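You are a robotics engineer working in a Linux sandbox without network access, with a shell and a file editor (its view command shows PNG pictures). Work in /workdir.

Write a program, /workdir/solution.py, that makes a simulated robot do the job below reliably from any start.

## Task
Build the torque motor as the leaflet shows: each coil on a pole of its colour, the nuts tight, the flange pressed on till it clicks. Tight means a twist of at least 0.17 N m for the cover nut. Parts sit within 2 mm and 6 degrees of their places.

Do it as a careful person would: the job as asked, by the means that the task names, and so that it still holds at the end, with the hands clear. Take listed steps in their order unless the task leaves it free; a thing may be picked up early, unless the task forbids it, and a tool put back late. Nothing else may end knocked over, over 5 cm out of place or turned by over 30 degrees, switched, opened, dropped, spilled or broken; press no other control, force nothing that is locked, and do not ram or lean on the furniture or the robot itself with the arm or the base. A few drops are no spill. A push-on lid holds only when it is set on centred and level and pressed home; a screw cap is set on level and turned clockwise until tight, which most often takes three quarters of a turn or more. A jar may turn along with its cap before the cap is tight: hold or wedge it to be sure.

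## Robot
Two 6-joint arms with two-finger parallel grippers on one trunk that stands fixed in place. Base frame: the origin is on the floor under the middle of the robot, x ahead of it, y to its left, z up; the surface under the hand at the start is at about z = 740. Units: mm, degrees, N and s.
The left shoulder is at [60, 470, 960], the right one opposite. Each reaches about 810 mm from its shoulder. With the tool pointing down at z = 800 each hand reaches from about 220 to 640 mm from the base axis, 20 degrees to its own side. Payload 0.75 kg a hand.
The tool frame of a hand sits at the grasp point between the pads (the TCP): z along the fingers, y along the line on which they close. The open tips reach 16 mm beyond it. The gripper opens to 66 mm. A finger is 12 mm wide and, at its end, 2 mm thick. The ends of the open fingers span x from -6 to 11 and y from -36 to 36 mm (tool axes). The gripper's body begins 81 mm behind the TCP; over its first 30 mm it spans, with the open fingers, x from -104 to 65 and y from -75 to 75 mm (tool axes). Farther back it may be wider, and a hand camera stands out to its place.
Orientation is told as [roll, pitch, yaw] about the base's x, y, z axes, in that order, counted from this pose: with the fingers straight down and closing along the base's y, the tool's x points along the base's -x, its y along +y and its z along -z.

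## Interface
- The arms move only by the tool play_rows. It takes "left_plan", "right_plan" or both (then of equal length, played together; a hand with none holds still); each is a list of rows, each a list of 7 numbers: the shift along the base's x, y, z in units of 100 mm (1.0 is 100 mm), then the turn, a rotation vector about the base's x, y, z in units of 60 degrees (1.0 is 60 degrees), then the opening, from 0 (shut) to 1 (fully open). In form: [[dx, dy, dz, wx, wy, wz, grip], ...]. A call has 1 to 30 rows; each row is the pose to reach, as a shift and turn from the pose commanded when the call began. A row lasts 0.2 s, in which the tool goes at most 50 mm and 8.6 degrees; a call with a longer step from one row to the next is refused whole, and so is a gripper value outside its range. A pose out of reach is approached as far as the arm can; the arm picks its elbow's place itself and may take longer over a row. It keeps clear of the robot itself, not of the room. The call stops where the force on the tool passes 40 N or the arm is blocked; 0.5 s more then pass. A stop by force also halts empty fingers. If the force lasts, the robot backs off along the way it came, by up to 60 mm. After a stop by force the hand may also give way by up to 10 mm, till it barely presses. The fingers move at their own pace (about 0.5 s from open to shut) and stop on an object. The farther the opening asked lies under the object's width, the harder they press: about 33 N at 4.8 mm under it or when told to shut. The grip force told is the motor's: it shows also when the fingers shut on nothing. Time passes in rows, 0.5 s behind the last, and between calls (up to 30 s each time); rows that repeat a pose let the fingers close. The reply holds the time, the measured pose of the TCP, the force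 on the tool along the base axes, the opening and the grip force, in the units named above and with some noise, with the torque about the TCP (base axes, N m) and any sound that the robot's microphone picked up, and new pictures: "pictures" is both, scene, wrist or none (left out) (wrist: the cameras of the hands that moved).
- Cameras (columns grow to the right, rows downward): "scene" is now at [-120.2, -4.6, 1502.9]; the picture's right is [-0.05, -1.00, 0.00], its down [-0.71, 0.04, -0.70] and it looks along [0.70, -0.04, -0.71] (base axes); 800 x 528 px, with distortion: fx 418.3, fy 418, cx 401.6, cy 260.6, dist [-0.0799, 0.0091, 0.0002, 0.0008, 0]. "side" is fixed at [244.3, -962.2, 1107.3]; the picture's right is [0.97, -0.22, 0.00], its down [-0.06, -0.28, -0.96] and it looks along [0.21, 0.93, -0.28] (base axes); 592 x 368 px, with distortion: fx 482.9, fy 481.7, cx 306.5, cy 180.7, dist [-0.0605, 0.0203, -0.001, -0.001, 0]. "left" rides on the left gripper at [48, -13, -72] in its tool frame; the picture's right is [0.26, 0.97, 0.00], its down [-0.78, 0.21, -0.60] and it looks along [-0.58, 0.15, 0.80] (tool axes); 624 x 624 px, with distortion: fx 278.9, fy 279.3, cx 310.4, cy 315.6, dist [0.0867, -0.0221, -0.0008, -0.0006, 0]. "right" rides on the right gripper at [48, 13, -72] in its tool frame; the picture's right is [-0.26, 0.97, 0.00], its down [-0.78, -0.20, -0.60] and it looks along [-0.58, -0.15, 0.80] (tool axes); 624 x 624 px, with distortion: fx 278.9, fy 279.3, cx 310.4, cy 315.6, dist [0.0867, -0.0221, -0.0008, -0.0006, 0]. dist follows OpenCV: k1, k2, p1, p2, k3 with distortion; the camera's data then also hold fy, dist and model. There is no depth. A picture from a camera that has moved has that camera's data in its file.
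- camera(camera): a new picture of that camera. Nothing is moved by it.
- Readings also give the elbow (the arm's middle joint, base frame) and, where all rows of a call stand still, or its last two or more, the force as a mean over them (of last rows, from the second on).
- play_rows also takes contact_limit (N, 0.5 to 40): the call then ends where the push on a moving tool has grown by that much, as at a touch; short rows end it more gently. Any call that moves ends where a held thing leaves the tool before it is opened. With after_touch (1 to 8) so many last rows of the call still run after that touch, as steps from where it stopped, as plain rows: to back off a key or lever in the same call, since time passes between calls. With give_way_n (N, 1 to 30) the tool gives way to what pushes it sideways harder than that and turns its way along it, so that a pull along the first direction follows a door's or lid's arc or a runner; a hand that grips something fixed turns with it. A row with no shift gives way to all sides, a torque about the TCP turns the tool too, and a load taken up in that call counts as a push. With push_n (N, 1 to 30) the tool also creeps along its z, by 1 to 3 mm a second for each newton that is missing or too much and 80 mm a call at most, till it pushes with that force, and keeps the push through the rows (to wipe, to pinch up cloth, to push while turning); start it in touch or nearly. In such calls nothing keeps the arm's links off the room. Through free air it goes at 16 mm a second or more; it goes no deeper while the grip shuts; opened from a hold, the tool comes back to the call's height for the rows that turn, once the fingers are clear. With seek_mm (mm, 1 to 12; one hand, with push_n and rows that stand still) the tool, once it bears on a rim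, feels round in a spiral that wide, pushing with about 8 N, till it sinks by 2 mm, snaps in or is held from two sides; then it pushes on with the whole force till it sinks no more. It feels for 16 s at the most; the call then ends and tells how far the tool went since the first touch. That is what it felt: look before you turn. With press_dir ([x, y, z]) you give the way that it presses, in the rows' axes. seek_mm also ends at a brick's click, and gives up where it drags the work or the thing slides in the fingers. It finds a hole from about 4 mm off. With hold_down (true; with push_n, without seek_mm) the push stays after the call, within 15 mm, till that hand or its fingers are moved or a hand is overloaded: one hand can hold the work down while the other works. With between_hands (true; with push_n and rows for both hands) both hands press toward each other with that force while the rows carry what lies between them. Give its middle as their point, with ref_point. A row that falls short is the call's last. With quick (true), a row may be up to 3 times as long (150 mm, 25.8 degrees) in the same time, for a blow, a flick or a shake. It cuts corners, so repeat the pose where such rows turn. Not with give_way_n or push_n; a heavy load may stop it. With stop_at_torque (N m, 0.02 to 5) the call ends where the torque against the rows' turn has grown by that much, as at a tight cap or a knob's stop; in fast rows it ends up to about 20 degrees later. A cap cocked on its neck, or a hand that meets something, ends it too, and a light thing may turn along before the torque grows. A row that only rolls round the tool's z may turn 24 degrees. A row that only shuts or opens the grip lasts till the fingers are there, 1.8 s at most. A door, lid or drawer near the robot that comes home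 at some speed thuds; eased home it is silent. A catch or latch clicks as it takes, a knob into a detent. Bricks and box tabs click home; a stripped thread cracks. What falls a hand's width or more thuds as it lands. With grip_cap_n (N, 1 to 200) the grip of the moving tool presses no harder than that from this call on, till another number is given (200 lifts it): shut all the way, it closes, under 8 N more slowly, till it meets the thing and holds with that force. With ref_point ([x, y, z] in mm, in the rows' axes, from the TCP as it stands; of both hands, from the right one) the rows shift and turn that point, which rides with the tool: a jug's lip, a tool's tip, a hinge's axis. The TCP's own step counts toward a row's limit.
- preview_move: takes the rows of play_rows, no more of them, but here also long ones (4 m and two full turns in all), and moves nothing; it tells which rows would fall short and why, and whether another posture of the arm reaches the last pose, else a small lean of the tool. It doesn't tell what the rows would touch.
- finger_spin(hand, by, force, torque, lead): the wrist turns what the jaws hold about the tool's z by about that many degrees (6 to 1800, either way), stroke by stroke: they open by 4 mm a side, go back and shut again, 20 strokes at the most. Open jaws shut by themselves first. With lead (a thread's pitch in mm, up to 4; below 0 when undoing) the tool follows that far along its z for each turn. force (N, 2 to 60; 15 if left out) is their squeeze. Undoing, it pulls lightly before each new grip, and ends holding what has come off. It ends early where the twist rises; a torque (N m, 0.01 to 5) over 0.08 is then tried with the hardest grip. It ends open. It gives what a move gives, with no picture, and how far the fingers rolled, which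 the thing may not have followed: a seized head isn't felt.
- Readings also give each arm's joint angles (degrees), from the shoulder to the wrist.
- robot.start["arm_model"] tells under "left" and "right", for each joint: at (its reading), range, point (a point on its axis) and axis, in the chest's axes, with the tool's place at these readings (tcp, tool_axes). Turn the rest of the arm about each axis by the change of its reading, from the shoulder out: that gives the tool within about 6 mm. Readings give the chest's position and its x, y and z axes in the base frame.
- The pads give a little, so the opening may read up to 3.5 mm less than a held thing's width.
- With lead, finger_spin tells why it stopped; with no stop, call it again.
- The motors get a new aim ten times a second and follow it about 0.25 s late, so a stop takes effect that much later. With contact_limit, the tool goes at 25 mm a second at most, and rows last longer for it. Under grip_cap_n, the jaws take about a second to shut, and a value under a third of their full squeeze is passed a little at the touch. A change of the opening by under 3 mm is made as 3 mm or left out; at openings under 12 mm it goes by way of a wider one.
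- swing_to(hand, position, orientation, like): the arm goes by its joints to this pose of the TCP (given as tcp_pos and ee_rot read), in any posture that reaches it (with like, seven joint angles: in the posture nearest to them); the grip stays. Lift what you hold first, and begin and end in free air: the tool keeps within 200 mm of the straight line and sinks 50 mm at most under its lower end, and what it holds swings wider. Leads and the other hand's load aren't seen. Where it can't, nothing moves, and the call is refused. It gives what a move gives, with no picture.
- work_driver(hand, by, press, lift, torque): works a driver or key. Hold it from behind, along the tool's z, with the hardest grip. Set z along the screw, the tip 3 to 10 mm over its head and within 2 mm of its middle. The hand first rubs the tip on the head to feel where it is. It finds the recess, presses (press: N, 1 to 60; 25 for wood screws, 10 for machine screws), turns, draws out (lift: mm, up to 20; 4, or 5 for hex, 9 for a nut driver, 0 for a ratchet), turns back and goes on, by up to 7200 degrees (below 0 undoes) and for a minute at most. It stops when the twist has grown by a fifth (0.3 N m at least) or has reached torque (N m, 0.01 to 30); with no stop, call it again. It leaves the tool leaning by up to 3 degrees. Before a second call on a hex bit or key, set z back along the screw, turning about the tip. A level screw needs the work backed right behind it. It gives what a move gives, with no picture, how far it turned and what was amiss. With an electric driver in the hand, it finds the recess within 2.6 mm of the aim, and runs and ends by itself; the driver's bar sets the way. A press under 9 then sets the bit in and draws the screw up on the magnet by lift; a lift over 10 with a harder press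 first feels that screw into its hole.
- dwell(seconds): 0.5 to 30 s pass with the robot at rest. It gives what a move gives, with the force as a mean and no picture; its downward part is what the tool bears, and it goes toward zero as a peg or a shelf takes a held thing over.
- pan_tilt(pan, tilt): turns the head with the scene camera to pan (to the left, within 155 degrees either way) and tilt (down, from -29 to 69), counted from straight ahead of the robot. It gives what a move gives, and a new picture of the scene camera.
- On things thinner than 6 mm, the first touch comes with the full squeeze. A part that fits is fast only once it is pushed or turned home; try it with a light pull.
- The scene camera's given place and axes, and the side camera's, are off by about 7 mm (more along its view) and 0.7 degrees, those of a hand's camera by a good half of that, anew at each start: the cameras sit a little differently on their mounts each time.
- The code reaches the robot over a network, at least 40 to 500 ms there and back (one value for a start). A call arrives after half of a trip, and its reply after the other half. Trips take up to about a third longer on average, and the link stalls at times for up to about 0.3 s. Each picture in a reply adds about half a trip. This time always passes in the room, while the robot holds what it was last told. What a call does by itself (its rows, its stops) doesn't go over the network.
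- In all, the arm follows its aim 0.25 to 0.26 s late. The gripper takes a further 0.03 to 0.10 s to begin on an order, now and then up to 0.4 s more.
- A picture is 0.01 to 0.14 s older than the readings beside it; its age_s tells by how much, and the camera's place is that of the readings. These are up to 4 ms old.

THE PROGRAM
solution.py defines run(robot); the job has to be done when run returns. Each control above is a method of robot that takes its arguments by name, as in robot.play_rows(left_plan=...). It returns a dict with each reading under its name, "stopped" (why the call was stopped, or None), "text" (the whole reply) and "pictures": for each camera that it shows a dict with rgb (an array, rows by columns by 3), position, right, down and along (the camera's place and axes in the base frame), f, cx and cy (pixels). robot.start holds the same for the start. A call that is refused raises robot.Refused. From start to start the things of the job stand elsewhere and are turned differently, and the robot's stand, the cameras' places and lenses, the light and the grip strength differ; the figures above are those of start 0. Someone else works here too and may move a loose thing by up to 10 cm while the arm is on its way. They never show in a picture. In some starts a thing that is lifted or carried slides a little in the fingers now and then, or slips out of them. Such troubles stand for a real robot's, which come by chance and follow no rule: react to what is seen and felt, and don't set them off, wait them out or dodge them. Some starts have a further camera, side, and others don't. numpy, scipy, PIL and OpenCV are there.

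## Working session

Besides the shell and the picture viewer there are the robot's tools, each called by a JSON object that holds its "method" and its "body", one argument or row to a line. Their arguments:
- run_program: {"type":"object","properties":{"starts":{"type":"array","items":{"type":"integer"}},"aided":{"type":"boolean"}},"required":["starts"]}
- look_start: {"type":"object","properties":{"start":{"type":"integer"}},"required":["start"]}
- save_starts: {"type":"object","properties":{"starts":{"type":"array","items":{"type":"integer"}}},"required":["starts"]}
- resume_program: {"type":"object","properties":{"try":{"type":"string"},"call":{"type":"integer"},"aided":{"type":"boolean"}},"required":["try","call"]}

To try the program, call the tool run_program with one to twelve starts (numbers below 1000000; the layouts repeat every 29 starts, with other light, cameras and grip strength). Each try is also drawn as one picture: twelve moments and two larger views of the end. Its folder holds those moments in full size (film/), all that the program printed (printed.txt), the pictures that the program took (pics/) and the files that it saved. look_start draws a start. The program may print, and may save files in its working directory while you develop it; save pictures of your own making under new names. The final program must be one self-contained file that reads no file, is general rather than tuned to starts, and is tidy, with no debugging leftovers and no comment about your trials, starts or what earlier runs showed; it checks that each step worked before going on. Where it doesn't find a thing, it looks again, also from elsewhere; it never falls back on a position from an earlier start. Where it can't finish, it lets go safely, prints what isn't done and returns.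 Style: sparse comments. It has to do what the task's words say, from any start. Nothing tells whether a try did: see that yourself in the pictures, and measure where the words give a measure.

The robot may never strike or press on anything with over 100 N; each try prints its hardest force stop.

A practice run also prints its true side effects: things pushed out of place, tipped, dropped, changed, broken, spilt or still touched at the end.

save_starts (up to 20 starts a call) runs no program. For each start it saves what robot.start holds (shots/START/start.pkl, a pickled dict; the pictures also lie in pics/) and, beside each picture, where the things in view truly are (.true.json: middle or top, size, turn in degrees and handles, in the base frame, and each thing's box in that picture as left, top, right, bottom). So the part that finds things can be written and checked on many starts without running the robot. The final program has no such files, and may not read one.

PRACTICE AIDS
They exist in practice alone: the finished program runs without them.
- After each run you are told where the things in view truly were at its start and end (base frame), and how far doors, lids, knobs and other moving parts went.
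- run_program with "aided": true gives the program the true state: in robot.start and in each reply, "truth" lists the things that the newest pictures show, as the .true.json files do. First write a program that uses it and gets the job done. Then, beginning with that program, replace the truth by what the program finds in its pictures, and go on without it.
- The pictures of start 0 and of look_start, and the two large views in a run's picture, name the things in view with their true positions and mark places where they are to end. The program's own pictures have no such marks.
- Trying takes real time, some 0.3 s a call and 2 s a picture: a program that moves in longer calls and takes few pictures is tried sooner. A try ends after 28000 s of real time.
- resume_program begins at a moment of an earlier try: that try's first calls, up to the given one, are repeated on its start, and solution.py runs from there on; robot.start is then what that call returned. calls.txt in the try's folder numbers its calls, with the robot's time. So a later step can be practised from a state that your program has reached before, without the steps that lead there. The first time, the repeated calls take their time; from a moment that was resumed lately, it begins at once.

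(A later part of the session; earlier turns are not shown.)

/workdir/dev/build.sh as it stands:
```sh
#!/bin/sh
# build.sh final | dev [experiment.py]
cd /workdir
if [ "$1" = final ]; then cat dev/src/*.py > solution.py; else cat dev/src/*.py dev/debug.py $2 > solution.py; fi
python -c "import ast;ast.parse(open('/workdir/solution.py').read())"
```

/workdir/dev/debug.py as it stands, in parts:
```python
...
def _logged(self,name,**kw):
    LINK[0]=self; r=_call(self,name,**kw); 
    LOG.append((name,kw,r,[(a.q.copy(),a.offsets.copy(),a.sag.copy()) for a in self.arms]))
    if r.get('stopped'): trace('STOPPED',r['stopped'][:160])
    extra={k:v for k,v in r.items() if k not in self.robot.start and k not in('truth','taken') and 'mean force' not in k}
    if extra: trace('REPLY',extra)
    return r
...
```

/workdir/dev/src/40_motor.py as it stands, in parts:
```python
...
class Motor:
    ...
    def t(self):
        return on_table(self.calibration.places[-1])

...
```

```bash
cd /workdir; cat runs/013_start19/out.txt | cut -c1-200
```

```text
[2 4s] REPLY {"left joints allow a turn about the tool's z of": [170.0, -170.0]}
[4 8s] REPLY {"right joints allow a turn about the tool's z of": [170.0, -170.0]}
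[6 11s] REPLY {"right joints allow a turn about the tool's z of": [170.0, -170.0]}
[7 12s] REPLY {"right joints allow a turn about the tool's z of": [170.0, -170.0]}
[7 12s]   find motor stator t [ 484.21 -158.71  739.9 ] tilt [-0.74 -2.14] yaw 90.8 sup 0.77/730 ([474.0, -159.0, 776.0], 97.0, 0)
[8 15s] REPLY {"right joints allow a turn about the tool's z of": [220.0, -120.0]}
[9 16s] REPLY {"right joints allow a turn about the tool's z of": [220.0, -120.0]}
[9 16s]   find motor stator t [ 468.73 -151.56  739.97] tilt [ 0.4  -0.36] yaw 90.5 sup 0.80/713 ([474.0, -159.0, 776.0], 97.0, 0)
[10 21s] REPLY {"right joints allow a turn about the tool's z of": [120.0, -230.0]}
[11 21s] REPLY {"right joints allow a turn about the tool's z of": [120.0, -230.0]}
[11 21s]   find motor stator t [ 462.75 -156.5   739.7 ] tilt [0.25 0.19] yaw 92.5 sup 0.79/688 ([474.0, -159.0, 776.0], 97.0, 0)
[12 24s] REPLY {"right joints allow a turn about the tool's z of": [170.0, -180.0]}
[13 25s] REPLY {"right joints allow a turn about the tool's z of": [170.0, -180.0]}
[13 25s]   find motor stator t [ 465.35 -156.07  739.98] tilt [0.98 0.38] yaw 95.6 sup 0.78/687 ([474.0, -159.0, 776.0], 97.0, 0)
[14 28s] REPLY {"right joints allow a turn about the tool's z of": [200.0, -140.0]}
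[15 29s] REPLY {"right joints allow a turn about the tool's z of": [200.0, -140.0]}
[15 29s]   find motor stator t [ 465.51 -155.63  739.54] tilt [-0.13 -0.11] yaw 97.0 sup 0.79/750 ([474.0, -159.0, 776.0], 97.0, 0)
[15 29s] right offsets [-0.   -0.07  0.03  1.48  1.74 -6.53] [ 465.63 -155.38    1.69]
[16 34s] REPLY {"right joints allow a turn about the tool's z of": [160.0, -180.0]}
[17 38s] REPLY {"left joints allow a turn about the tool's z of": [170.0, -170.0]}
[18 39s] REPLY {"left joints allow a turn about the tool's z of": [170.0, -170.0]}
[18 39s]   find motor stator t [ 468.83 -172.56  748.51] tilt [-3.64  1.07] yaw 97.8 sup 0.79/724 ([474.0, -159.0, 776.0], 97.0, 0)
[19 41s] REPLY {"left joints allow a turn about the tool's z of": [170.0, -170.0]}
[20 42s] REPLY {"left joints allow a turn about the tool's z of": [170.0, -170.0]}
[20 42s]   find motor stator t [ 467.01 -156.48  740.34] tilt [-0.14 -0.09] yaw 96.9 sup 0.78/708 ([474.0, -159.0, 776.0], 97.0, 0)
[21 44s] REPLY {"left joints allow a turn about the tool's z of": [210.0, -140.0]}
[22 45s] REPLY {"left joints allow a turn about the tool's z of": [210.0, -140.0]}
[22 45s]   find motor stator t [ 465.98 -155.15  739.47] tilt [0.24 0.06] yaw 97.0 sup 0.80/722 ([474.0, -159.0, 776.0], 97.0, 0)
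[22 45s] left offsets [ 0.87 -0.41  0.9  -2.98  1.92  0.28] [ 465.85 -155.82    1.7 ]
[22 45s] ===== red coil right lean 34.0 [591. -27.]
[23 51s] REPLY {"left joints allow a turn about the tool's z of": [170.0, -170.0]}
[24 56s] REPLY {"right joints allow a turn about the tool's z of": [170.0, -180.0]}
[25 56s] REPLY {"right joints allow a turn about the tool's z of": [170.0, -180.0]}
[25 56s]   locate red coil t [582.2  -21.59 740.07] tilt [-0.04  0.28] yaw -0.0 sup 0.94/151 ([591.0, -27.0, 752.0], -149.0, 0)
[26 58s] REPLY {"right joints allow a turn about the tool's z of": [160.0, -180.0]}
[27 59s] REPLY {"right joints allow a turn about the tool's z of": [160.0, -180.0]}
[28 60s] REPLY {"right joints allow a turn about the tool's z of": [160.0, -180.0]}
[28 60s]   settle True 2 [0.97 0.75 3.73] [ 0.23 -0.55  0.07]
[29 61s] REPLY {"right joints allow a turn about the tool's z of": [160.0, -180.0]}
[30 62s] REPLY {"right joints allow a turn about the tool's z of": [160.0, -180.0]}
[31 63s] REPLY {"right joints allow a turn about the tool's z of": [160.0, -180.0]}
[32 64s] REPLY {"right joints allow a turn about the tool's z of": [160.0, -180.0]}
[32 64s]   settle True 3 [ 0.23 -0.04  1.05] [ 0.    0.11 -0.26]
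[33 65s] REPLY {"right joints allow a turn about the tool's z of": [160.0, -180.0]}
[34 67s] REPLY {"right joints allow a turn about the tool's z of": [160.0, -180.0]}
[34 67s] gripped 28.8 [12.4   0.   24.76]
[35 71s] REPLY {"right joints allow a turn about the tool's z of": [80.0, -260.0]}
[36 72s] REPLY {"right joints allow a turn about the tool's z of": [80.0, -260.0]}
[36 72s]   held red coil t [ 460.23 -111.79  789.07] tilt [-0.39 -0.29] yaw -38.0 sup 0.71/107 ([470.0, -116.0, 801.0], 174.0, 0)
[36 72s]   sight motor stator t [ 465.29 -155.49  739.88] tilt [ 0.09 -0.05] yaw 97.2 sup 0.82/384 ([474.0, -159.0, 776.0], 97.0, 0)
[37 73s] REPLY {"right joints allow a turn about the tool's z of": [80.0, -260.0]}
[38 74s] REPLY {"right joints allow a turn about the tool's z of": [80.0, -260.0]}
[38 74s]   settle True 2 [-0.17 -0.17 -0.28] [ 0.01  0.2  -0.1 ]
[38 74s] over [-0.14  0.19 43.22]
[39 75s] REPLY {"right joints allow a turn about the tool's z of": [80.0, -260.0]}
[39 75s] in [ 0.71 -0.79 40.9 ]
[40 77s] REPLY {"right joints allow a turn about the tool's z of": [80.0, -260.0]}
[40 77s] in2 [ 0.87 -1.28 40.01]
[41 78s] REPLY {"right joints allow a turn about the tool's z of": [80.0, -260.0]}
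[42 80s] REPLY {"right joints allow a turn about the tool's z of": [80.0, -260.0]}
[43 81s] REPLY {"right joints allow a turn about the tool's z of": [80.0, -260.0]}
[43 81s]   held red coil t [ 458.93 -109.61  788.29] tilt [-0.77  3.83] yaw -38.6 sup 0.62/107 ([469.0, -114.0, 800.0], 174.0, 4)
[43 81s]   sight motor stator t [ 465.56 -155.35  740.09] tilt [ 0.15 -0.04] yaw 97.2 sup 0.81/363 ([474.0, -159.0, 776.0], 97.0, 0)
[44 82s] REPLY {"right joints allow a turn about the tool's z of": [80.0, -270.0]}
[45 83s] REPLY {"right joints allow a turn about the tool's z of": [70.0, -270.0]}
[46 84s] REPLY {"right joints allow a turn about the tool's z of": [70.0, -270.0]}
[46 84s]   settle True 3 [-0.18  0.32  0.29] [-0.05  0.48  0.63]
[46 84s] over [ 0.34  0.14 43.79]
[47 85s] REPLY {"right joints allow a turn about the tool's z of": [70.0, -270.0]}
[47 85s] in [ 0.77 -0.24 40.82]
[48 87s] REPLY {"right joints allow a turn about the tool's z of": [70.0, -270.0]}
[48 87s] in2 [ 0.79 -1.32 38.81]
[49 88s] REPLY {"right joints allow a turn about the tool's z of": [70.0, -270.0]}
[50 90s] REPLY {"right joints allow a turn about the tool's z of": [70.0, -270.0]}
[51 91s] REPLY {"right joints allow a turn about the tool's z of": [70.0, -270.0]}
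[51 91s]   held red coil t [ 459.88 -112.16  786.7 ] tilt [-0.93  4.64] yaw -39.2 sup 0.67/111 ([469.0, -116.0, 799.0], 177.0, 9)
[51 91s]   sight motor stator t [ 465.61 -155.24  740.22] tilt [ 0.18 -0.06] yaw 97.2 sup 0.81/360 ([474.0, -159.0, 776.0], 97.0, 0)
[52 92s] REPLY {"right joints allow a turn about the tool's z of": [70.0, -280.0]}
[53 93s] REPLY {"right joints allow a turn about the tool's z of": [60.0, -280.0]}
[54 94s] REPLY {"right joints allow a turn about the tool's z of": [60.0, -280.0]}
[54 94s]   settle True 3 [-0.07  0.34  0.57] [0.02 0.59 1.12]
[54 94s] over [ 0.34  0.02 44.07]
[55 95s] REPLY {"right joints allow a turn about the tool's z of": [60.0, -290.0]}
[55 95s] in [-0.26 -0.44 36.23]
[56 97s] REPLY {"right joints allow a turn about the tool's z of": [50.0, -290.0]}
[56 97s] home [-0.04 -0.44 16.8 ]
[57 98s] REPLY {"right joints allow a turn about the tool's z of": [50.0, -290.0]}
[57 98s] before release ([468.0, -113.0, 769.0], 177.0, 2) [13.25 -0.29 22.22]
[58 99s] REPLY {"right joints allow a turn about the tool's z of": [50.0, -290.0]}
[59 101s] REPLY {"right joints allow a turn about the tool's z of": [50.0, -290.0]}
[60 102s] REPLY {"right joints allow a turn about the tool's z of": [60.0, -280.0]}
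[61 103s] REPLY {"right joints allow a turn about the tool's z of": [60.0, -280.0]}
[61 103s] RESULT True ([468.0, -114.0, 768.0], 177.0, 0) [ 460.27 -110.13  740.  ]
[61 103s] ===== red coil right lean 46.0 [577.  33.]
[62 108s] REPLY {"right joints allow a turn about the tool's z of": [170.0, -180.0]}
[63 109s] REPLY {"right joints allow a turn about the tool's z of": [170.0, -180.0]}
[63 109s]   locate red coil t [567.36  38.27 740.37] tilt [-0.21  0.36] yaw -0.0 sup 0.84/151 ([577.0, 33.0, 752.0], -144.0, 0)
[64 110s] REPLY {"right joints allow a turn about the tool's z of": [160.0, -180.0]}
[65 111s] REPLY {"right joints allow a turn about the tool's z of": [160.0, -180.0]}
[66 112s] REPLY {"right joints allow a turn about the tool's z of": [160.0, -180.0]}
[67 113s] REPLY {"right joints allow a turn about the tool's z of": [160.0, -180.0]}
[68 114s] REPLY {"right joints allow a turn about the tool's z of": [160.0, -180.0]}
[68 114s]   settle True 4 [ 1.38 -0.52  2.72] [-0.09 -0.27 -0.2 ]
[69 115s] REPLY {"right joints allow a turn about the tool's z of": [160.0, -180.0]}
[70 116s] REPLY {"right joints allow a turn about the tool's z of": [160.0, -180.0]}
[71 117s] REPLY {"right joints allow a turn about the tool's z of": [160.0, -180.0]}
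[72 118s] REPLY {"right joints allow a turn about the tool's z of": [160.0, -180.0]}
[73 119s] REPLY {"right joints allow a turn about the tool's z of": [160.0, -180.0]}
[74 119s] REPLY {"right joints allow a turn about the tool's z of": [160.0, -180.0]}
[74 119s]   settle True 5 [-0.64 -0.95 -0.17] [-0.15 -0.05  0.05]
[75 120s] REPLY {"right joints allow a turn about the tool's z of": [160.0, -180.0]}
[76 122s] REPLY {"right joints allow a turn about the tool's z of": [160.0, -180.0]}
[76 122s] gripped 28.8 [14.31  0.   22.51]
[77 128s] REPLY {"right joints allow a turn about the tool's z of": [300.0, -40.0]}
[78 128s] REPLY {"right joints allow a turn about the tool's z of": [300.0, -40.0]}
[78 128s]   held red coil t [ 470.82 -200.16  787.31] tilt [ 0.58 -0.34] yaw 9.2 sup 0.48/109 ([479.0, -204.0, 799.0], -135.0, 0)
[78 128s]   sight motor stator t [ 466.23 -155.09  740.14] tilt [0.05 0.23] yaw 97.2 sup 0.69/361 ([474.0, -159.0, 776.0], 97.0, 0)
[79 130s] REPLY {"right joints allow a turn about the tool's z of": [300.0, -50.0]}
[80 130s] REPLY {"right joints allow a turn about the tool's z of": [300.0, -40.0]}
[81 131s] REPLY {"right joints allow a turn about the tool's z of": [300.0, -50.0]}
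[82 132s] REPLY {"right joints allow a turn about the tool's z of": [300.0, -50.0]}
[83 133s] REPLY {"right joints allow a turn about the tool's z of": [300.0, -50.0]}
[84 134s] REPLY {"right joints allow a turn about the tool's z of": [300.0, -50.0]}
[85 135s] REPLY {"right joints allow a turn about the tool's z of": [300.0, -50.0]}
[86 136s] REPLY {"right joints allow a turn about the tool's z of": [300.0, -50.0]}
[87 137s] REPLY {"right joints allow a turn about the tool's z of": [300.0, -50.0]}
[88 138s] REPLY {"right joints allow a turn about the tool's z of": [300.0, -50.0]}
[88 138s]   settle True 10 [-0.54 -0.39 -1.15] [ 0.    0.12 -0.07]
[88 138s] over [-0.32  0.58 42.35]
[89 138s] REPLY {"right joints allow a turn about the tool's z of": [300.0, -40.0]}
[89 138s] in [-0.86  0.62 35.39]
[90 140s] REPLY {"right joints allow a turn about the tool's z of": [310.0, -30.0]}
[90 140s] home [-0.02 -0.32 16.29]
[91 141s] REPLY {"right joints allow a turn about the tool's z of": [310.0, -30.0]}
[91 141s] before release ([480.0, -204.0, 768.0], -135.0, 0) [12.29  0.35 21.7 ]
[92 142s] REPLY {"right joints allow a turn about the tool's z of": [310.0, -30.0]}
[93 144s] REPLY {"right joints allow a turn about the tool's z of": [310.0, -30.0]}
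[94 145s] REPLY {"right joints allow a turn about the tool's z of": [300.0, -40.0]}
[95 146s] REPLY {"right joints allow a turn about the tool's z of": [300.0, -40.0]}
[95 146s] RESULT True ([480.0, -205.0, 768.0], -135.0, 0) [ 472.07 -201.27  740.  ]
[95 146s] ===== yellow coil right lean 16.0 [427.  30.]
[96 152s] REPLY {"right joints allow a turn about the tool's z of": [160.0, -180.0]}
[97 152s] REPLY {"right joints allow a turn about the tool's z of": [160.0, -180.0]}
[97 152s]   locate yellow coil t [418.13  33.61 740.33] tilt [ 0.53 -0.51] yaw -0.0 sup 0.93/150 ([427.0, 30.0, 752.0], -31.0, 0)
[98 154s] REPLY {"right joints allow a turn about the tool's z of": [160.0, -180.0]}
[98 154s]   settle True 0 [-0.19  1.33  2.09] [-0.05 -0.02 -0.33]
[99 155s] REPLY {"right joints allow a turn about the tool's z of": [160.0, -180.0]}
[100 156s] REPLY {"right joints allow a turn about the tool's z of": [160.0, -180.0]}
[100 156s]   settle True 1 [0.67 0.32 0.85] [-0.01 -0.37 -0.73]
[101 157s] REPLY {"right joints allow a turn about the tool's z of": [160.0, -180.0]}
[102 158s] REPLY {"right joints allow a turn about the tool's z of": [160.0, -180.0]}
[102 158s] gripped 28.8 [ 7.27  0.   25.83]
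[103 162s] REPLY {"right joints allow a turn about the tool's z of": [160.0, -180.0]}
[104 163s] REPLY {"right joints allow a turn about the tool's z of": [160.0, -180.0]}
[104 163s]   held yellow coil t [ 423.67 -138.77  788.79] tilt [-0.6   0.47] yaw -10.8 sup 0.74/104 ([432.0, -142.0, 801.0], -41.0, 0)
[104 163s]   sight motor stator t [ 465.97 -155.81  739.96] tilt [ 0.08 -0.08] yaw 97.2 sup 0.72/428 ([474.0, -159.0, 776.0], 97.0, 0)
[105 164s] REPLY {"right joints allow a turn about the tool's z of": [170.0, -180.0]}
[106 165s] REPLY {"right joints allow a turn about the tool's z of": [160.0, -180.0]}
[107 166s] REPLY {"right joints allow a turn about the tool's z of": [160.0, -180.0]}
[108 167s] REPLY {"right joints allow a turn about the tool's z of": [160.0, -180.0]}
[108 167s]   settle True 4 [-0.23 -0.38 -0.92] [-0.15 -0.01  0.27]
[108 167s] over [-0.35  0.28 42.58]
[109 168s] REPLY {"right joints allow a turn about the tool's z of": [160.0, -180.0]}
[109 168s] in [-0.16  1.08 35.16]
[110 170s] REPLY {"right joints allow a turn about the tool's z of": [160.0, -180.0]}
[110 170s] home [-0.    0.37 15.97]
[111 171s] REPLY {"right joints allow a turn about the tool's z of": [160.0, -180.0]}
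[111 171s] before release ([431.0, -141.0, 768.0], -41.0, 0) [ 7.91  0.15 25.86]
[112 172s] REPLY {"right joints allow a turn about the tool's z of": [170.0, -180.0]}
[113 173s] REPLY {"right joints allow a turn about the tool's z of": [170.0, -180.0]}
[114 174s] REPLY {"right joints allow a turn about the tool's z of": [170.0, -180.0]}
[115 175s] REPLY {"right joints allow a turn about the tool's z of": [170.0, -180.0]}
[115 175s] RESULT True ([432.0, -141.0, 768.0], -41.0, 0) [ 423.82 -137.87  740.  ]
[115 175s] ===== yellow coil right lean 16.0 [ 605. -171.]
[116 179s] REPLY {"right joints allow a turn about the tool's z of": [160.0, -180.0]}
[117 180s] REPLY {"right joints allow a turn about the tool's z of": [160.0, -180.0]}
[117 180s]   locate yellow coil t [ 596.88 -166.    740.42] tilt [ 0.18 -0.5 ] yaw -0.0 sup 0.96/150 ([605.0, -171.0, 752.0], -61.0, 0)
[118 181s] REPLY {"right joints allow a turn about the tool's z of": [160.0, -180.0]}
[118 181s]   settle True 0 [ 0.59 -0.52  3.55] [ 0.18 -0.16  0.02]
[119 182s] REPLY {"right joints allow a turn about the tool's z of": [160.0, -180.0]}
[120 183s] REPLY {"right joints allow a turn about the tool's z of": [160.0, -180.0]}
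[120 183s]   settle True 1 [-0.32 -0.32  0.61] [-0.26 -0.1  -0.62]
[121 184s] REPLY {"right joints allow a turn about the tool's z of": [160.0, -180.0]}
[122 186s] REPLY {"right joints allow a turn about the tool's z of": [160.0, -180.0]}
[122 186s] gripped 28.8 [ 6.96  0.   25.77]
[123 190s] REPLY {"right joints allow a turn about the tool's z of": [220.0, -130.0]}
[124 191s] REPLY {"right joints allow a turn about the tool's z of": [220.0, -130.0]}
[124 191s]   held yellow coil t [ 509.96 -171.46  789.18] tilt [-0.28 -0.48] yaw 45.2 sup 0.83/102 ([518.0, -176.0, 801.0], -15.0, 0)
[124 191s]   sight motor stator t [ 465.99 -154.32  740.18] tilt [ 0.14 -0.  ] yaw 97.2 sup 0.86/324 ([474.0, -159.0, 776.0], 97.0, 0)
[125 192s] REPLY {"right joints allow a turn about the tool's z of": [220.0, -130.0]}
[125 192s]   settle True 1 [-0.08  0.04 -0.12] [-0.47  0.06 -0.23]
[125 192s] over [ 0.05  0.08 43.38]
[126 193s] REPLY {"right joints allow a turn about the tool's z of": [220.0, -120.0]}
[126 193s] in [-0.14 -0.59 39.44]
[127 194s] REPLY {"right joints allow a turn about the tool's z of": [220.0, -120.0]}
[127 194s] in2 [-0.46 -0.3  31.31]
[128 196s] REPLY {"right joints allow a turn about the tool's z of": [220.0, -120.0]}
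[128 196s] home [-0.39  0.02 16.19]
[129 197s] REPLY {"right joints allow a turn about the tool's z of": [220.0, -120.0]}
[129 197s] before release ([516.0, -177.0, 768.0], -15.0, 1) [ 6.38  0.04 26.02]
[130 198s] REPLY {"right joints allow a turn about the tool's z of": [220.0, -120.0]}
[131 199s] REPLY {"right joints allow a turn about the tool's z of": [220.0, -120.0]}
[132 200s] REPLY {"right joints allow a turn about the tool's z of": [220.0, -130.0]}
[133 201s] REPLY {"right joints allow a turn about the tool's z of": [220.0, -130.0]}
[133 201s] RESULT True ([516.0, -177.0, 768.0], -15.0, 0) [ 508.62 -173.51  740.  ]
[133 201s] ===== blue coil right lean 40.0 [416. 147.]
[134 206s] REPLY {"right joints allow a turn about the tool's z of": [170.0, -180.0]}
[135 207s] REPLY {"right joints allow a turn about the tool's z of": [170.0, -180.0]}
[135 207s]   locate blue coil t [405.63 150.87 740.13] tilt [-0.06  0.15] yaw -0.0 sup 0.81/151 ([416.0, 147.0, 752.0], -81.0, 0)
[136 208s] REPLY {"right joints allow a turn about the tool's z of": [160.0, -180.0]}
[137 209s] REPLY {"right joints allow a turn about the tool's z of": [160.0, -180.0]}
[138 210s] REPLY {"right joints allow a turn about the tool's z of": [160.0, -180.0]}
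[138 210s]   settle True 2 [0.14 0.62 2.58] [-0.14  0.   -0.27]
[139 211s] REPLY {"right joints allow a turn about the tool's z of": [160.0, -180.0]}
[140 212s] REPLY {"right joints allow a turn about the tool's z of": [160.0, -180.0]}
[141 213s] REPLY {"right joints allow a turn about the tool's z of": [160.0, -180.0]}
[142 214s] REPLY {"right joints allow a turn about the tool's z of": [160.0, -180.0]}
[143 215s] REPLY {"right joints allow a turn about the tool's z of": [160.0, -180.0]}
[143 215s]   settle True 4 [-0.19 -0.52 -0.65] [-0.13  0.12 -0.32]
[144 216s] REPLY {"right joints allow a turn about the tool's z of": [160.0, -180.0]}
[145 218s] REPLY {"right joints allow a turn about the tool's z of": [160.0, -180.0]}
[145 218s] gripped 28.8 [11.61  0.   22.07]
[146 223s] REPLY {"right joints allow a turn about the tool's z of": [280.0, -70.0]}
[147 224s] REPLY {"right joints allow a turn about the tool's z of": [280.0, -70.0]}
[147 224s]   held blue coil t [ 431.85 -177.55  786.27] tilt [ 0.77 -0.3 ] yaw 8.4 sup 0.81/109 ([437.0, -187.0, 799.0], -72.0, 0)
[147 224s]   sight motor stator t [ 466.4  -154.98  740.38] tilt [ 0.07 -0.03] yaw 97.1 sup 0.63/351 ([474.0, -159.0, 776.0], 97.0, 0)
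[148 225s] REPLY {"right joints allow a turn about the tool's z of": [280.0, -70.0]}
[149 226s] REPLY {"right joints allow a turn about the tool's z of": [280.0, -70.0]}
[150 226s] REPLY {"right joints allow a turn about the tool's z of": [280.0, -70.0]}
[151 227s] REPLY {"right joints allow a turn about the tool's z of": [280.0, -70.0]}
[152 228s] REPLY {"right joints allow a turn about the tool's z of": [280.0, -70.0]}
[153 229s] REPLY {"right joints allow a turn about the tool's z of": [280.0, -70.0]}
[154 230s] REPLY {"right joints allow a turn about the tool's z of": [280.0, -70.0]}
[154 230s]   settle True 7 [ 0.   -0.41 -0.18] [-0.21  0.17  1.33]
[154 230s] over [-0.41  0.05 43.32]
[155 231s] REPLY {"right joints allow a turn about the tool's z of": [280.0, -60.0]}
[155 231s] in [ 1.75 -2.91 40.79]
[156 233s] REPLY {"right joints allow a turn about the tool's z of": [290.0, -60.0]}
[156 233s] in2 [ 3.75 -3.09 35.65]
[157 235s] REPLY {"right joints allow a turn about the tool's z of": [290.0, -50.0]}
[157 235s] home [ 3.78 -3.16 18.43]
[158 236s] REPLY {"right joints allow a turn about the tool's z of": [290.0, -50.0]}
[158 236s] before release ([437.0, -187.0, 771.0], -73.0, 1) [ 6.81 -0.64 26.56]
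[159 237s] REPLY {"right joints allow a turn about the tool's z of": [290.0, -50.0]}
[160 238s] REPLY {"right joints allow a turn about the tool's z of": [290.0, -50.0]}
[161 239s] REPLY {"right joints allow a turn about the tool's z of": [280.0, -70.0]}
[162 240s] REPLY {"right joints allow a turn about the tool's z of": [280.0, -70.0]}
[162 240s] RESULT True ([437.0, -187.0, 768.0], -73.0, 0) [ 429.65 -183.53  740.  ]
[162 240s] skip blue coil
[162 240s] skip ball bearing
[162 240s] ===== magnet rotor right lean 0.0 [ 362. -406.]
[163 245s] REPLY {"right joints allow a turn about the tool's z of": [170.0, -180.0]}
[164 246s] REPLY {"right joints allow a turn about the tool's z of": [170.0, -180.0]}
[164 246s]   locate magnet rotor t [ 356.28 -402.85  738.67] tilt [-0.13 -0.02] yaw -0.0 sup 0.94/364 ([362.0, -406.0, 761.0], -176.0, 0)
[165 247s] REPLY {"right joints allow a turn about the tool's z of": [160.0, -180.0]}
[166 248s] REPLY {"right joints allow a turn about the tool's z of": [160.0, -180.0]}
[166 248s]   settle True 1 [-0.37  0.3  -0.35] [ 0.14  0.01 -0.13]
[167 250s] REPLY {"right joints allow a turn about the tool's z of": [160.0, -180.0]}
[168 250s] REPLY {"right joints allow a turn about the tool's z of": [170.0, -180.0]}
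[169 251s] REPLY {"right joints allow a turn about the tool's z of": [170.0, -180.0]}
[169 251s]   settle True 2 [-0.8  -0.02 -0.2 ] [ 0.06 -0.09  0.15]
[170 253s] REPLY {"right joints allow a turn about the tool's z of": [170.0, -180.0]}
[171 254s] REPLY {"right joints allow a turn about the tool's z of": [160.0, -180.0]}
[171 254s] gripped 41.5 [ 1.37  0.   32.81]
[172 258s] REPLY {"right joints allow a turn about the tool's z of": [160.0, -180.0]}
[173 259s] REPLY {"right joints allow a turn about the tool's z of": [160.0, -180.0]}
[173 259s]   held magnet rotor t [ 466.52 -157.2   810.49] tilt [-0.2  0.2] yaw 25.9 sup 0.85/273 ([474.0, -161.0, 833.0], -150.0, 0)
[173 259s]   sight motor stator t [ 466.44 -155.38  739.62] tilt [-0.09 -0.3 ] yaw 97.3 sup 0.93/105 ([474.0, -159.0, 776.0], 97.0, 0)
[174 260s] REPLY {"right joints allow a turn about the tool's z of": [160.0, -180.0]}
[175 261s] REPLY {"right joints allow a turn about the tool's z of": [160.0, -180.0]}
[176 262s] REPLY {"right joints allow a turn about the tool's z of": [160.0, -180.0]}
[177 263s] REPLY {"right joints allow a turn about the tool's z of": [160.0, -180.0]}
[178 264s] REPLY {"right joints allow a turn about the tool's z of": [160.0, -180.0]}
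[179 264s] REPLY {"right joints allow a turn about the tool's z of": [160.0, -180.0]}
[180 265s] REPLY {"right joints allow a turn about the tool's z of": [160.0, -180.0]}
[181 266s] REPLY {"right joints allow a turn about the tool's z of": [160.0, -180.0]}
[182 267s] REPLY {"right joints allow a turn about the tool's z of": [160.0, -180.0]}
[183 268s] REPLY {"right joints allow a turn about the tool's z of": [160.0, -180.0]}
[184 269s] REPLY {"right joints allow a turn about the tool's z of": [160.0, -180.0]}
[185 270s] REPLY {"right joints allow a turn about the tool's z of": [160.0, -180.0]}
[186 270s] REPLY {"right joints allow a turn about the tool's z of": [160.0, -180.0]}
[187 271s] REPLY {"right joints allow a turn about the tool's z of": [160.0, -180.0]}
[187 271s]   settle False 14 [-0.49 -0.29 -3.27] [-0.22 -0.03  0.1 ]
[187 271s] over [-0.22  0.54 64.73]
[188 272s] REPLY {"right joints allow a turn about the tool's z of": [160.0, -180.0]}
[188 272s] in [ 0.21  0.42 62.79]
[189 274s] REPLY {"right joints allow a turn about the tool's z of": [160.0, -180.0]}
[189 274s] in2 [ 0.57  0.43 57.89]
[190 276s] REPLY {"right joints allow a turn about the tool's z of": [160.0, -180.0]}
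[190 276s] home [ 0.29  0.35 42.36]
[191 276s] REPLY {"right joints allow a turn about the tool's z of": [160.0, -180.0]}
[191 276s] before release ([473.0, -159.0, 804.0], -150.0, 0) [ 1.31 -0.21 32.05]
[192 277s] REPLY {"right joints allow a turn about the tool's z of": [160.0, -180.0]}
[193 279s] REPLY {"right joints allow a turn about the tool's z of": [160.0, -180.0]}
[194 280s] REPLY {"right joints allow a turn about the tool's z of": [160.0, -180.0]}
[195 281s] REPLY {"right joints allow a turn about the tool's z of": [160.0, -180.0]}
[195 281s] RESULT True ([473.0, -159.0, 803.0], -150.0, 0) [ 466.51 -155.52  740.  ]
[195 281s] ===== motor cover right lean 0.0 [ 537. -362.]
[196 285s] REPLY {"right joints allow a turn about the tool's z of": [160.0, -180.0]}
[197 286s] REPLY {"right joints allow a turn about the tool's z of": [160.0, -180.0]}
[197 286s]   locate motor cover t [ 530.94 -357.67  740.12] tilt [-0.04 -0.06] yaw 0.0 sup 0.77/232 ([537.0, -362.0, 750.0], -100.0, 0)
[198 287s] REPLY {"right joints allow a turn about the tool's z of": [160.0, -180.0]}
[199 288s] REPLY {"right joints allow a turn about the tool's z of": [160.0, -180.0]}
[200 289s] REPLY {"right joints allow a turn about the tool's z of": [160.0, -180.0]}
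[201 290s] REPLY {"right joints allow a turn about the tool's z of": [160.0, -180.0]}
[202 291s] REPLY {"right joints allow a turn about the tool's z of": [160.0, -180.0]}
[202 291s]   settle True 4 [0.93 1.52 2.26] [ 0.09 -0.31  0.06]
[203 292s] REPLY {"right joints allow a turn about the tool's z of": [160.0, -180.0]}
[204 293s] REPLY {"right joints allow a turn about the tool's z of": [160.0, -180.0]}
[204 293s]   settle True 1 [ 0.03 -0.65  0.64] [-0.26  0.05  0.02]
[205 294s] REPLY {"right joints allow a turn about the tool's z of": [160.0, -180.0]}
[206 296s] REPLY {"right joints allow a turn about the tool's z of": [160.0, -180.0]}
[206 296s] gripped 55.2 [ 2.22  0.   25.53]
[207 301s] REPLY {"right joints allow a turn about the tool's z of": [220.0, -130.0]}
[208 302s] REPLY {"right joints allow a turn about the tool's z of": [220.0, -130.0]}
[208 302s]   held motor cover t [ 466.87 -154.91  820.9 ] tilt [ 0.35 -0.31] yaw 96.9 sup 0.81/204 ([475.0, -159.0, 831.0], -23.0, 0)
[208 302s]   sight motor stator t [ 466.2  -154.87  739.77] tilt [ 0.16 -0.17] yaw 97.3 sup 0.36/191 ([474.0, -159.0, 776.0], 97.0, 0)
[209 303s] REPLY {"right joints allow a turn about the tool's z of": [220.0, -130.0]}
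[210 304s] REPLY {"right joints allow a turn about the tool's z of": [220.0, -130.0]}
[211 305s] REPLY {"right joints allow a turn about the tool's z of": [220.0, -130.0]}
[212 306s] REPLY {"right joints allow a turn about the tool's z of": [220.0, -130.0]}
[212 306s]   settle True 4 [0.36 0.19 0.76] [0.   0.   0.09]
[212 306s] over [ 0.15 -0.38 76.26]
[213 307s] REPLY {"right joints allow a turn about the tool's z of": [220.0, -130.0]}
[213 307s] in [ 0.67 -0.31 70.86]
[214 308s] REPLY {"right joints allow a turn about the tool's z of": [220.0, -130.0]}
[214 308s] in2 [ 0.48 -0.55 63.88]
[215 310s] REPLY {"right joints allow a turn about the tool's z of": [220.0, -130.0]}
[215 310s] home [ 0.39 -0.79 56.03]
[216 310s] REPLY {"right joints allow a turn about the tool's z of": [220.0, -130.0]}
[216 310s] before release ([474.0, -159.0, 806.0], -23.0, 0) [ 1.98 -0.01 26.1 ]
[217 311s] REPLY {"right joints allow a turn about the tool's z of": [220.0, -130.0]}
[218 313s] REPLY {"right joints allow a turn about the tool's z of": [220.0, -130.0]}
[219 314s] REPLY {"right joints allow a turn about the tool's z of": [220.0, -130.0]}
[220 315s] REPLY {"right joints allow a turn about the tool's z of": [220.0, -130.0]}
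[220 315s] RESULT True ([474.0, -159.0, 806.0], -23.0, 0) [ 466.5  -155.53  740.  ]
[220 315s] ===== cover nut right lean 0.0 [353.   7.]
[221 319s] REPLY {"right joints allow a turn about the tool's z of": [160.0, -180.0]}
[222 320s] REPLY {"right joints allow a turn about the tool's z of": [160.0, -180.0]}
[222 320s]   locate cover nut t [345.46  13.05 733.01] tilt [0.02 0.05] yaw 0.0 sup 0.71/99 ([353.0, 7.0, 749.0], 15.0, 0)
[223 321s] REPLY {"right joints allow a turn about the tool's z of": [160.0, -180.0]}
[223 321s]   settle True 0 [-0.12 -0.35  3.28] [ 0.05 -0.   -0.09]
[224 323s] REPLY {"right joints allow a turn about the tool's z of": [160.0, -180.0]}
[225 323s] REPLY {"right joints allow a turn about the tool's z of": [160.0, -180.0]}
[225 323s]   settle True 1 [-0.22 -0.02  1.11] [-0.16  0.2   0.08]
[226 324s] REPLY {"right joints allow a turn about the tool's z of": [160.0, -180.0]}
[227 326s] REPLY {"right joints allow a turn about the tool's z of": [160.0, -180.0]}
[227 326s] gripped 23.5 [ 2.05  0.   24.93]
[228 329s] REPLY {"right joints allow a turn about the tool's z of": [160.0, -180.0]}
[229 330s] REPLY {"right joints allow a turn about the tool's z of": [160.0, -180.0]}
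[229 330s]   held cover nut t [ 396.92 -163.26  824.71] tilt [-0.   -1.62] yaw -16.2 sup 0.81/57 ([403.0, -167.0, 837.0], -1.0, 0)
[229 330s]   sight motor stator t [ 466.08 -155.97  739.61] tilt [0.06 0.08] yaw 97.2 sup 0.51/197 ([474.0, -159.0, 776.0], 97.0, 0)
[230 331s] REPLY {"right joints allow a turn about the tool's z of": [170.0, -180.0]}
[231 332s] REPLY {"right joints allow a turn about the tool's z of": [170.0, -180.0]}
[232 333s] REPLY {"right joints allow a turn about the tool's z of": [170.0, -180.0]}
[232 333s]   settle True 3 [0.31 0.39 0.09] [ 0.07 -0.14  0.05]
[232 333s] over [ 0.34 -0.35 75.59]
[233 334s] REPLY {"right joints allow a turn about the tool's z of": [170.0, -180.0]}
[233 334s] in [ 0.09 -0.34 69.28]
[234 335s] REPLY {"right joints allow a turn about the tool's z of": [170.0, -180.0]}
[234 335s] home [ 0.42 -1.18 64.74]
[235 336s] REPLY {"right joints allow a turn about the tool's z of": [170.0, -180.0]}
[235 336s] before release ([404.0, -168.0, 816.0], -1.0, 0) [ 3.53 -0.45 20.47]
[235 336s] real time 354.4049665927887 cpu 12.151017345
```

```bash
cd /workdir
cp /tmp/exp.py dev/exp_seq.py
sed -i "s/and 'mean force' not in k}/and 'mean force' not in k and 'joints allow' not in k}/" dev/debug.py
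tail -5 runs/013_start19/calls.txt | cut -c1-200
cat > solution.py <<'E'
import os
def run(robot):
    out=open('out.txt','w'); pr=lambda *a:print(*a,file=out,flush=True)
    pr(os.getcwd(),os.path.exists('/workdir/runs/013_start19/log.pkl'),list(robot.start))
    def show(r):
        pr({k:v for k,v in r.items() if k.startswith('right') and 'elbow' not in k or k not in robot.start and k not in('truth','pictures') and not k.startswith('left') or k in('stopped','time_s')})
    def tr():
        r=robot.camera(camera='right'); pr('   ',[(t['name'],t['centre'],t['yaw'],t['tilt']) for t in r['truth'] if t['name'] in('cover nut','motor stator') and abs(t['centre'][1]+160)<30])
    tr()
    for by in(90,90,180,360,360,720,720):
        r=robot.finger_spin(hand='right',by=by,force=20,lead=1.0,torque=0.25); show(r); tr()
E
```

```text
231 332.0 s play_rows
232 332.9 s play_rows
233 333.9 s play_rows
234 335.2 s play_rows
235 336.0 s play_rows
```

{"method": "resume_program", "body": {
  "try": "013_start19",
  "call": 235,
  "aided": true
}}

```text
start 19: the program ran to its end; ended at 544 s after 15 calls; force stops 0; side effects: motor cover is still touched; picture: runs/014_start19/film.png
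truly, at the start (base frame, mm): motor stator middle [474.0, -159.0, 776.0], turned 97.0 degrees; red coil middle [577.0, 33.0, 752.0], turned -144.0 degrees; yellow coil middle [427.0, 30.0, 752.0], turned -31.0 degrees; blue coil middle [330.0, 215.0, 752.0], turned 22.0 degrees; red coil middle [591.0, -27.0, 752.0], turned -149.0 degrees; yellow coil middle [605.0, -171.0, 752.0], turned -61.0 degrees; blue coil middle [416.0, 147.0, 752.0], turned -81.0 degrees; ball bearing middle [617.0, 175.0, 745.0], turned -80.0 degrees; magnet rotor middle [362.0, -406.0, 761.0], turned -176.0 degrees; motor cover middle [537.0, -362.0, 750.0], turned -100.0 degrees; output flange middle [493.0, 201.0, 747.0], turned -129.0 degrees; cover nut middle [353.0, 7.0, 749.0], turned 15.0 degrees; cover nut middle [362.0, 65.0, 749.0], turned -58.0 degrees; cover nut middle [500.0, 6.0, 749.0], turned 0.0 degrees
truly, at the end (base frame, mm): motor stator middle [473.0, -159.0, 776.0], turned 98.0 degrees; red coil middle [480.0, -205.0, 768.0], turned -135.0 degrees; yellow coil middle [431.0, -142.0, 768.0], turned -41.0 degrees; blue coil middle [330.0, 215.0, 752.0], turned 22.0 degrees; red coil middle [467.0, -114.0, 768.0], turned 177.0 degrees; yellow coil middle [516.0, -177.0, 768.0], turned -15.0 degrees; blue coil middle [437.0, -187.0, 768.0], turned -73.0 degrees; ball bearing middle [617.0, 175.0, 745.0], turned -80.0 degrees; magnet rotor middle [473.0, -159.0, 803.0], turned -150.0 degrees; motor cover middle [474.0, -159.0, 806.0], turned -22.0 degrees; output flange middle [493.0, 201.0, 747.0], turned -129.0 degrees; cover nut middle [404.0, -168.0, 815.0], turned 154.0 degrees; cover nut middle [362.0, 65.0, 749.0], turned -58.0 degrees; cover nut middle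 [500.0, 6.0, 749.0], turned 0.0 degrees; leaflet middle [751.0, -176.0, 873.0], turned -88.0 degrees; small impeller middle [535.0, 740.0, 770.0], turned -90.0 degrees
```

```bash
cd /workdir; cat runs/014*/out.txt | cut -c1-900
```

```text
/workdir/runs/014_start19 True ['stopped', 'text', 'time_s', 'left_tcp_pos', 'left_ee_rot', 'left_force', 'left_mean force', 'left_ft_torque', 'left_opening', 'left_grip_force', 'left_joint angles', 'left_elbow', 'right_tcp_pos', 'right_ee_rot', 'right_force', 'right_mean force', 'right_ft_torque', 'right_opening', 'right_grip_force', 'right_joint angles', 'right_elbow', "right joints allow a turn about the tool's z of", 'chest position', 'chest axes', 'head pan, tilt', 'truth', 'pictures', 'arm_model']
    [('motor stator', [474.0, -159.0, 776.0], 97.0, 0), ('cover nut', [404.0, -168.0, 816.0], -1.0, 0)]
{'stopped': None, 'time_s': 360.8, 'right_tcp_pos': [402.4, -163.2, 820.2], 'right_ee_rot': [0.0, -0.2, -52.4], 'right_force': [-4.1, -5.0, 0.3], 'right_mean force': [-4.35, -4.72, -0.73], 'right_ft_torque': [0.15, -0.02, -0.02], 'right_opening': 37.2, 'right_grip_force': 0.2, 'right_joint angles': [42.0, 31.8, 0.0, 91.3, -0.2, 57.0, 94.4], 'fingers rolled': 90.0, 'strokes': 3}
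    [('motor stator', [474.0, -159.0, 776.0], 97.0, 0), ('cover nut', [404.0, -168.0, 816.0], -111.0, 0)]
{'stopped': None, 'time_s': 390.0, 'right_tcp_pos': [402.7, -165.9, 819.4], 'right_ee_rot': [-0.5, -0.3, -107.2], 'right_force': [4.0, 2.6, 0.6], 'right_mean force': [4.43, 3.93, 0.38], 'right_ft_torque': [-0.05, 0.19, 0.0], 'right_opening': 36.2, 'right_grip_force': 0.0, 'right_joint angles': [41.4, 31.9, 0.0, 91.3, 0.4, 57.3, 148.4], 'fingers rolled': 90.0, 'strokes': 4}
    [('motor stator', [474.0, -159.0, 776.0], 98.0, 0), ('cover nut', [404.0, -169.0, 816.0], 162.0, 0)]
{'stopped': None, 'time_s': 406.8, 'right_tcp_pos': [403.4, -163.6, 819.1], 'right_ee_rot': [-0.4, -0.1, -107.2], 'right_force': [1.1, 1.1, 1.2], 'right_mean force': [-0.72, -0.21, 0.93], 'right_ft_torque': [-0.17, 0.29, 0.03], 'right_opening': 35.0, 'right_grip_force': 0.1, 'right_joint angles': [41.6, 32.1, 0.0, 91.0, 0.4, 57.2, 148.6], 'fingers rolled': 180.0, 'strokes': 2}
    [('motor stator', [474.0, -159.0, 776.0], 98.0, 0), ('cover nut', [404.0, -169.0, 815.0], -18.0, 0)]
{'stopped': 'the arm has no room for the strokes', 'time_s': 428.1, 'right_tcp_pos': [404.1, -163.4, 818.6], 'right_ee_rot': [-1.8, 0.1, -135.5], 'right_force': [-0.5, 1.9, -0.4], 'right_ft_torque': [-0.05, -0.18, 0.03], 'right_opening': 22.3, 'right_grip_force': 19.4, 'right_joint angles': [40.9, 32.1, 0.0, 91.1, 2.1, 56.7, 175.2], 'fingers rolled': 3.0, 'strokes': 3}
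    [('motor stator', [474.0, -159.0, 776.0], 98.0, 0), ('cover nut', [404.0, -169.0, 815.0], -21.0, 0)]
{'stopped': 'the arm has no room for the strokes', 'time_s': 453.6, 'right_tcp_pos': [403.3, -164.6, 819.1], 'right_ee_rot': [-2.6, -0.1, -136.4], 'right_force': [-3.0, -0.2, 0.0], 'right_ft_torque': [0.05, -0.29, 0.08], 'right_opening': 22.3, 'right_grip_force': 20.0, 'right_joint angles': [40.5, 32.0, 0.0, 91.3, 3.1, 57.0, 175.2], 'fingers rolled': 3.0, 'strokes': 3}
    [('motor stator', [473.0, -159.0, 776.0], 98.0, 0), ('cover nut', [404.0, -169.0, 815.0], -23.0, 0)]
{'stopped': 'the arm has no room for the strokes', 'time_s': 485.8, 'right_tcp_pos': [403.1, -164.8, 819.0], 'right_ee_rot': [-2.3, 0.5, -125.1], 'right_force': [4.9, 3.0, 0.7], 'right_ft_torque': [-0.15, 0.31, 0.0], 'right_opening': 22.1, 'right_grip_force': 18.1, 'right_joint angles': [40.6, 31.8, 0.0, 91.6, 2.8, 56.6, 164.1], 'fingers rolled': 3.0, 'strokes': 3}
    [('motor stator', [473.0, -159.0, 776.0], 98.0, 0), ('cover nut', [404.0, -169.0, 815.0], -26.0, 0)]
{'stopped': 'the force on the tool changed by as much as was asked; the commanded pose is now the measured one', 'time_s': 543.6, 'right_tcp_pos': [406.5, -162.7, 823.5], 'right_ee_rot': [-2.4, 1.9, -98.7], 'right_force': [0.7, 1.3, 2.1], 'right_ft_torque': [0.22, -0.48, -0.07], 'right_opening': 65.3, 'right_grip_force': 0.1, 'right_joint angles': [40.3, 32.0, 0.0, 90.2, 3.6, 58.0, 136.9], 'fingers rolled': 184.0, 'strokes': 3}
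    [('motor stator', [473.0, -159.0, 776.0], 98.0, 0), ('cover nut', [404.0, -168.0, 815.0], 154.0, 0)]
```

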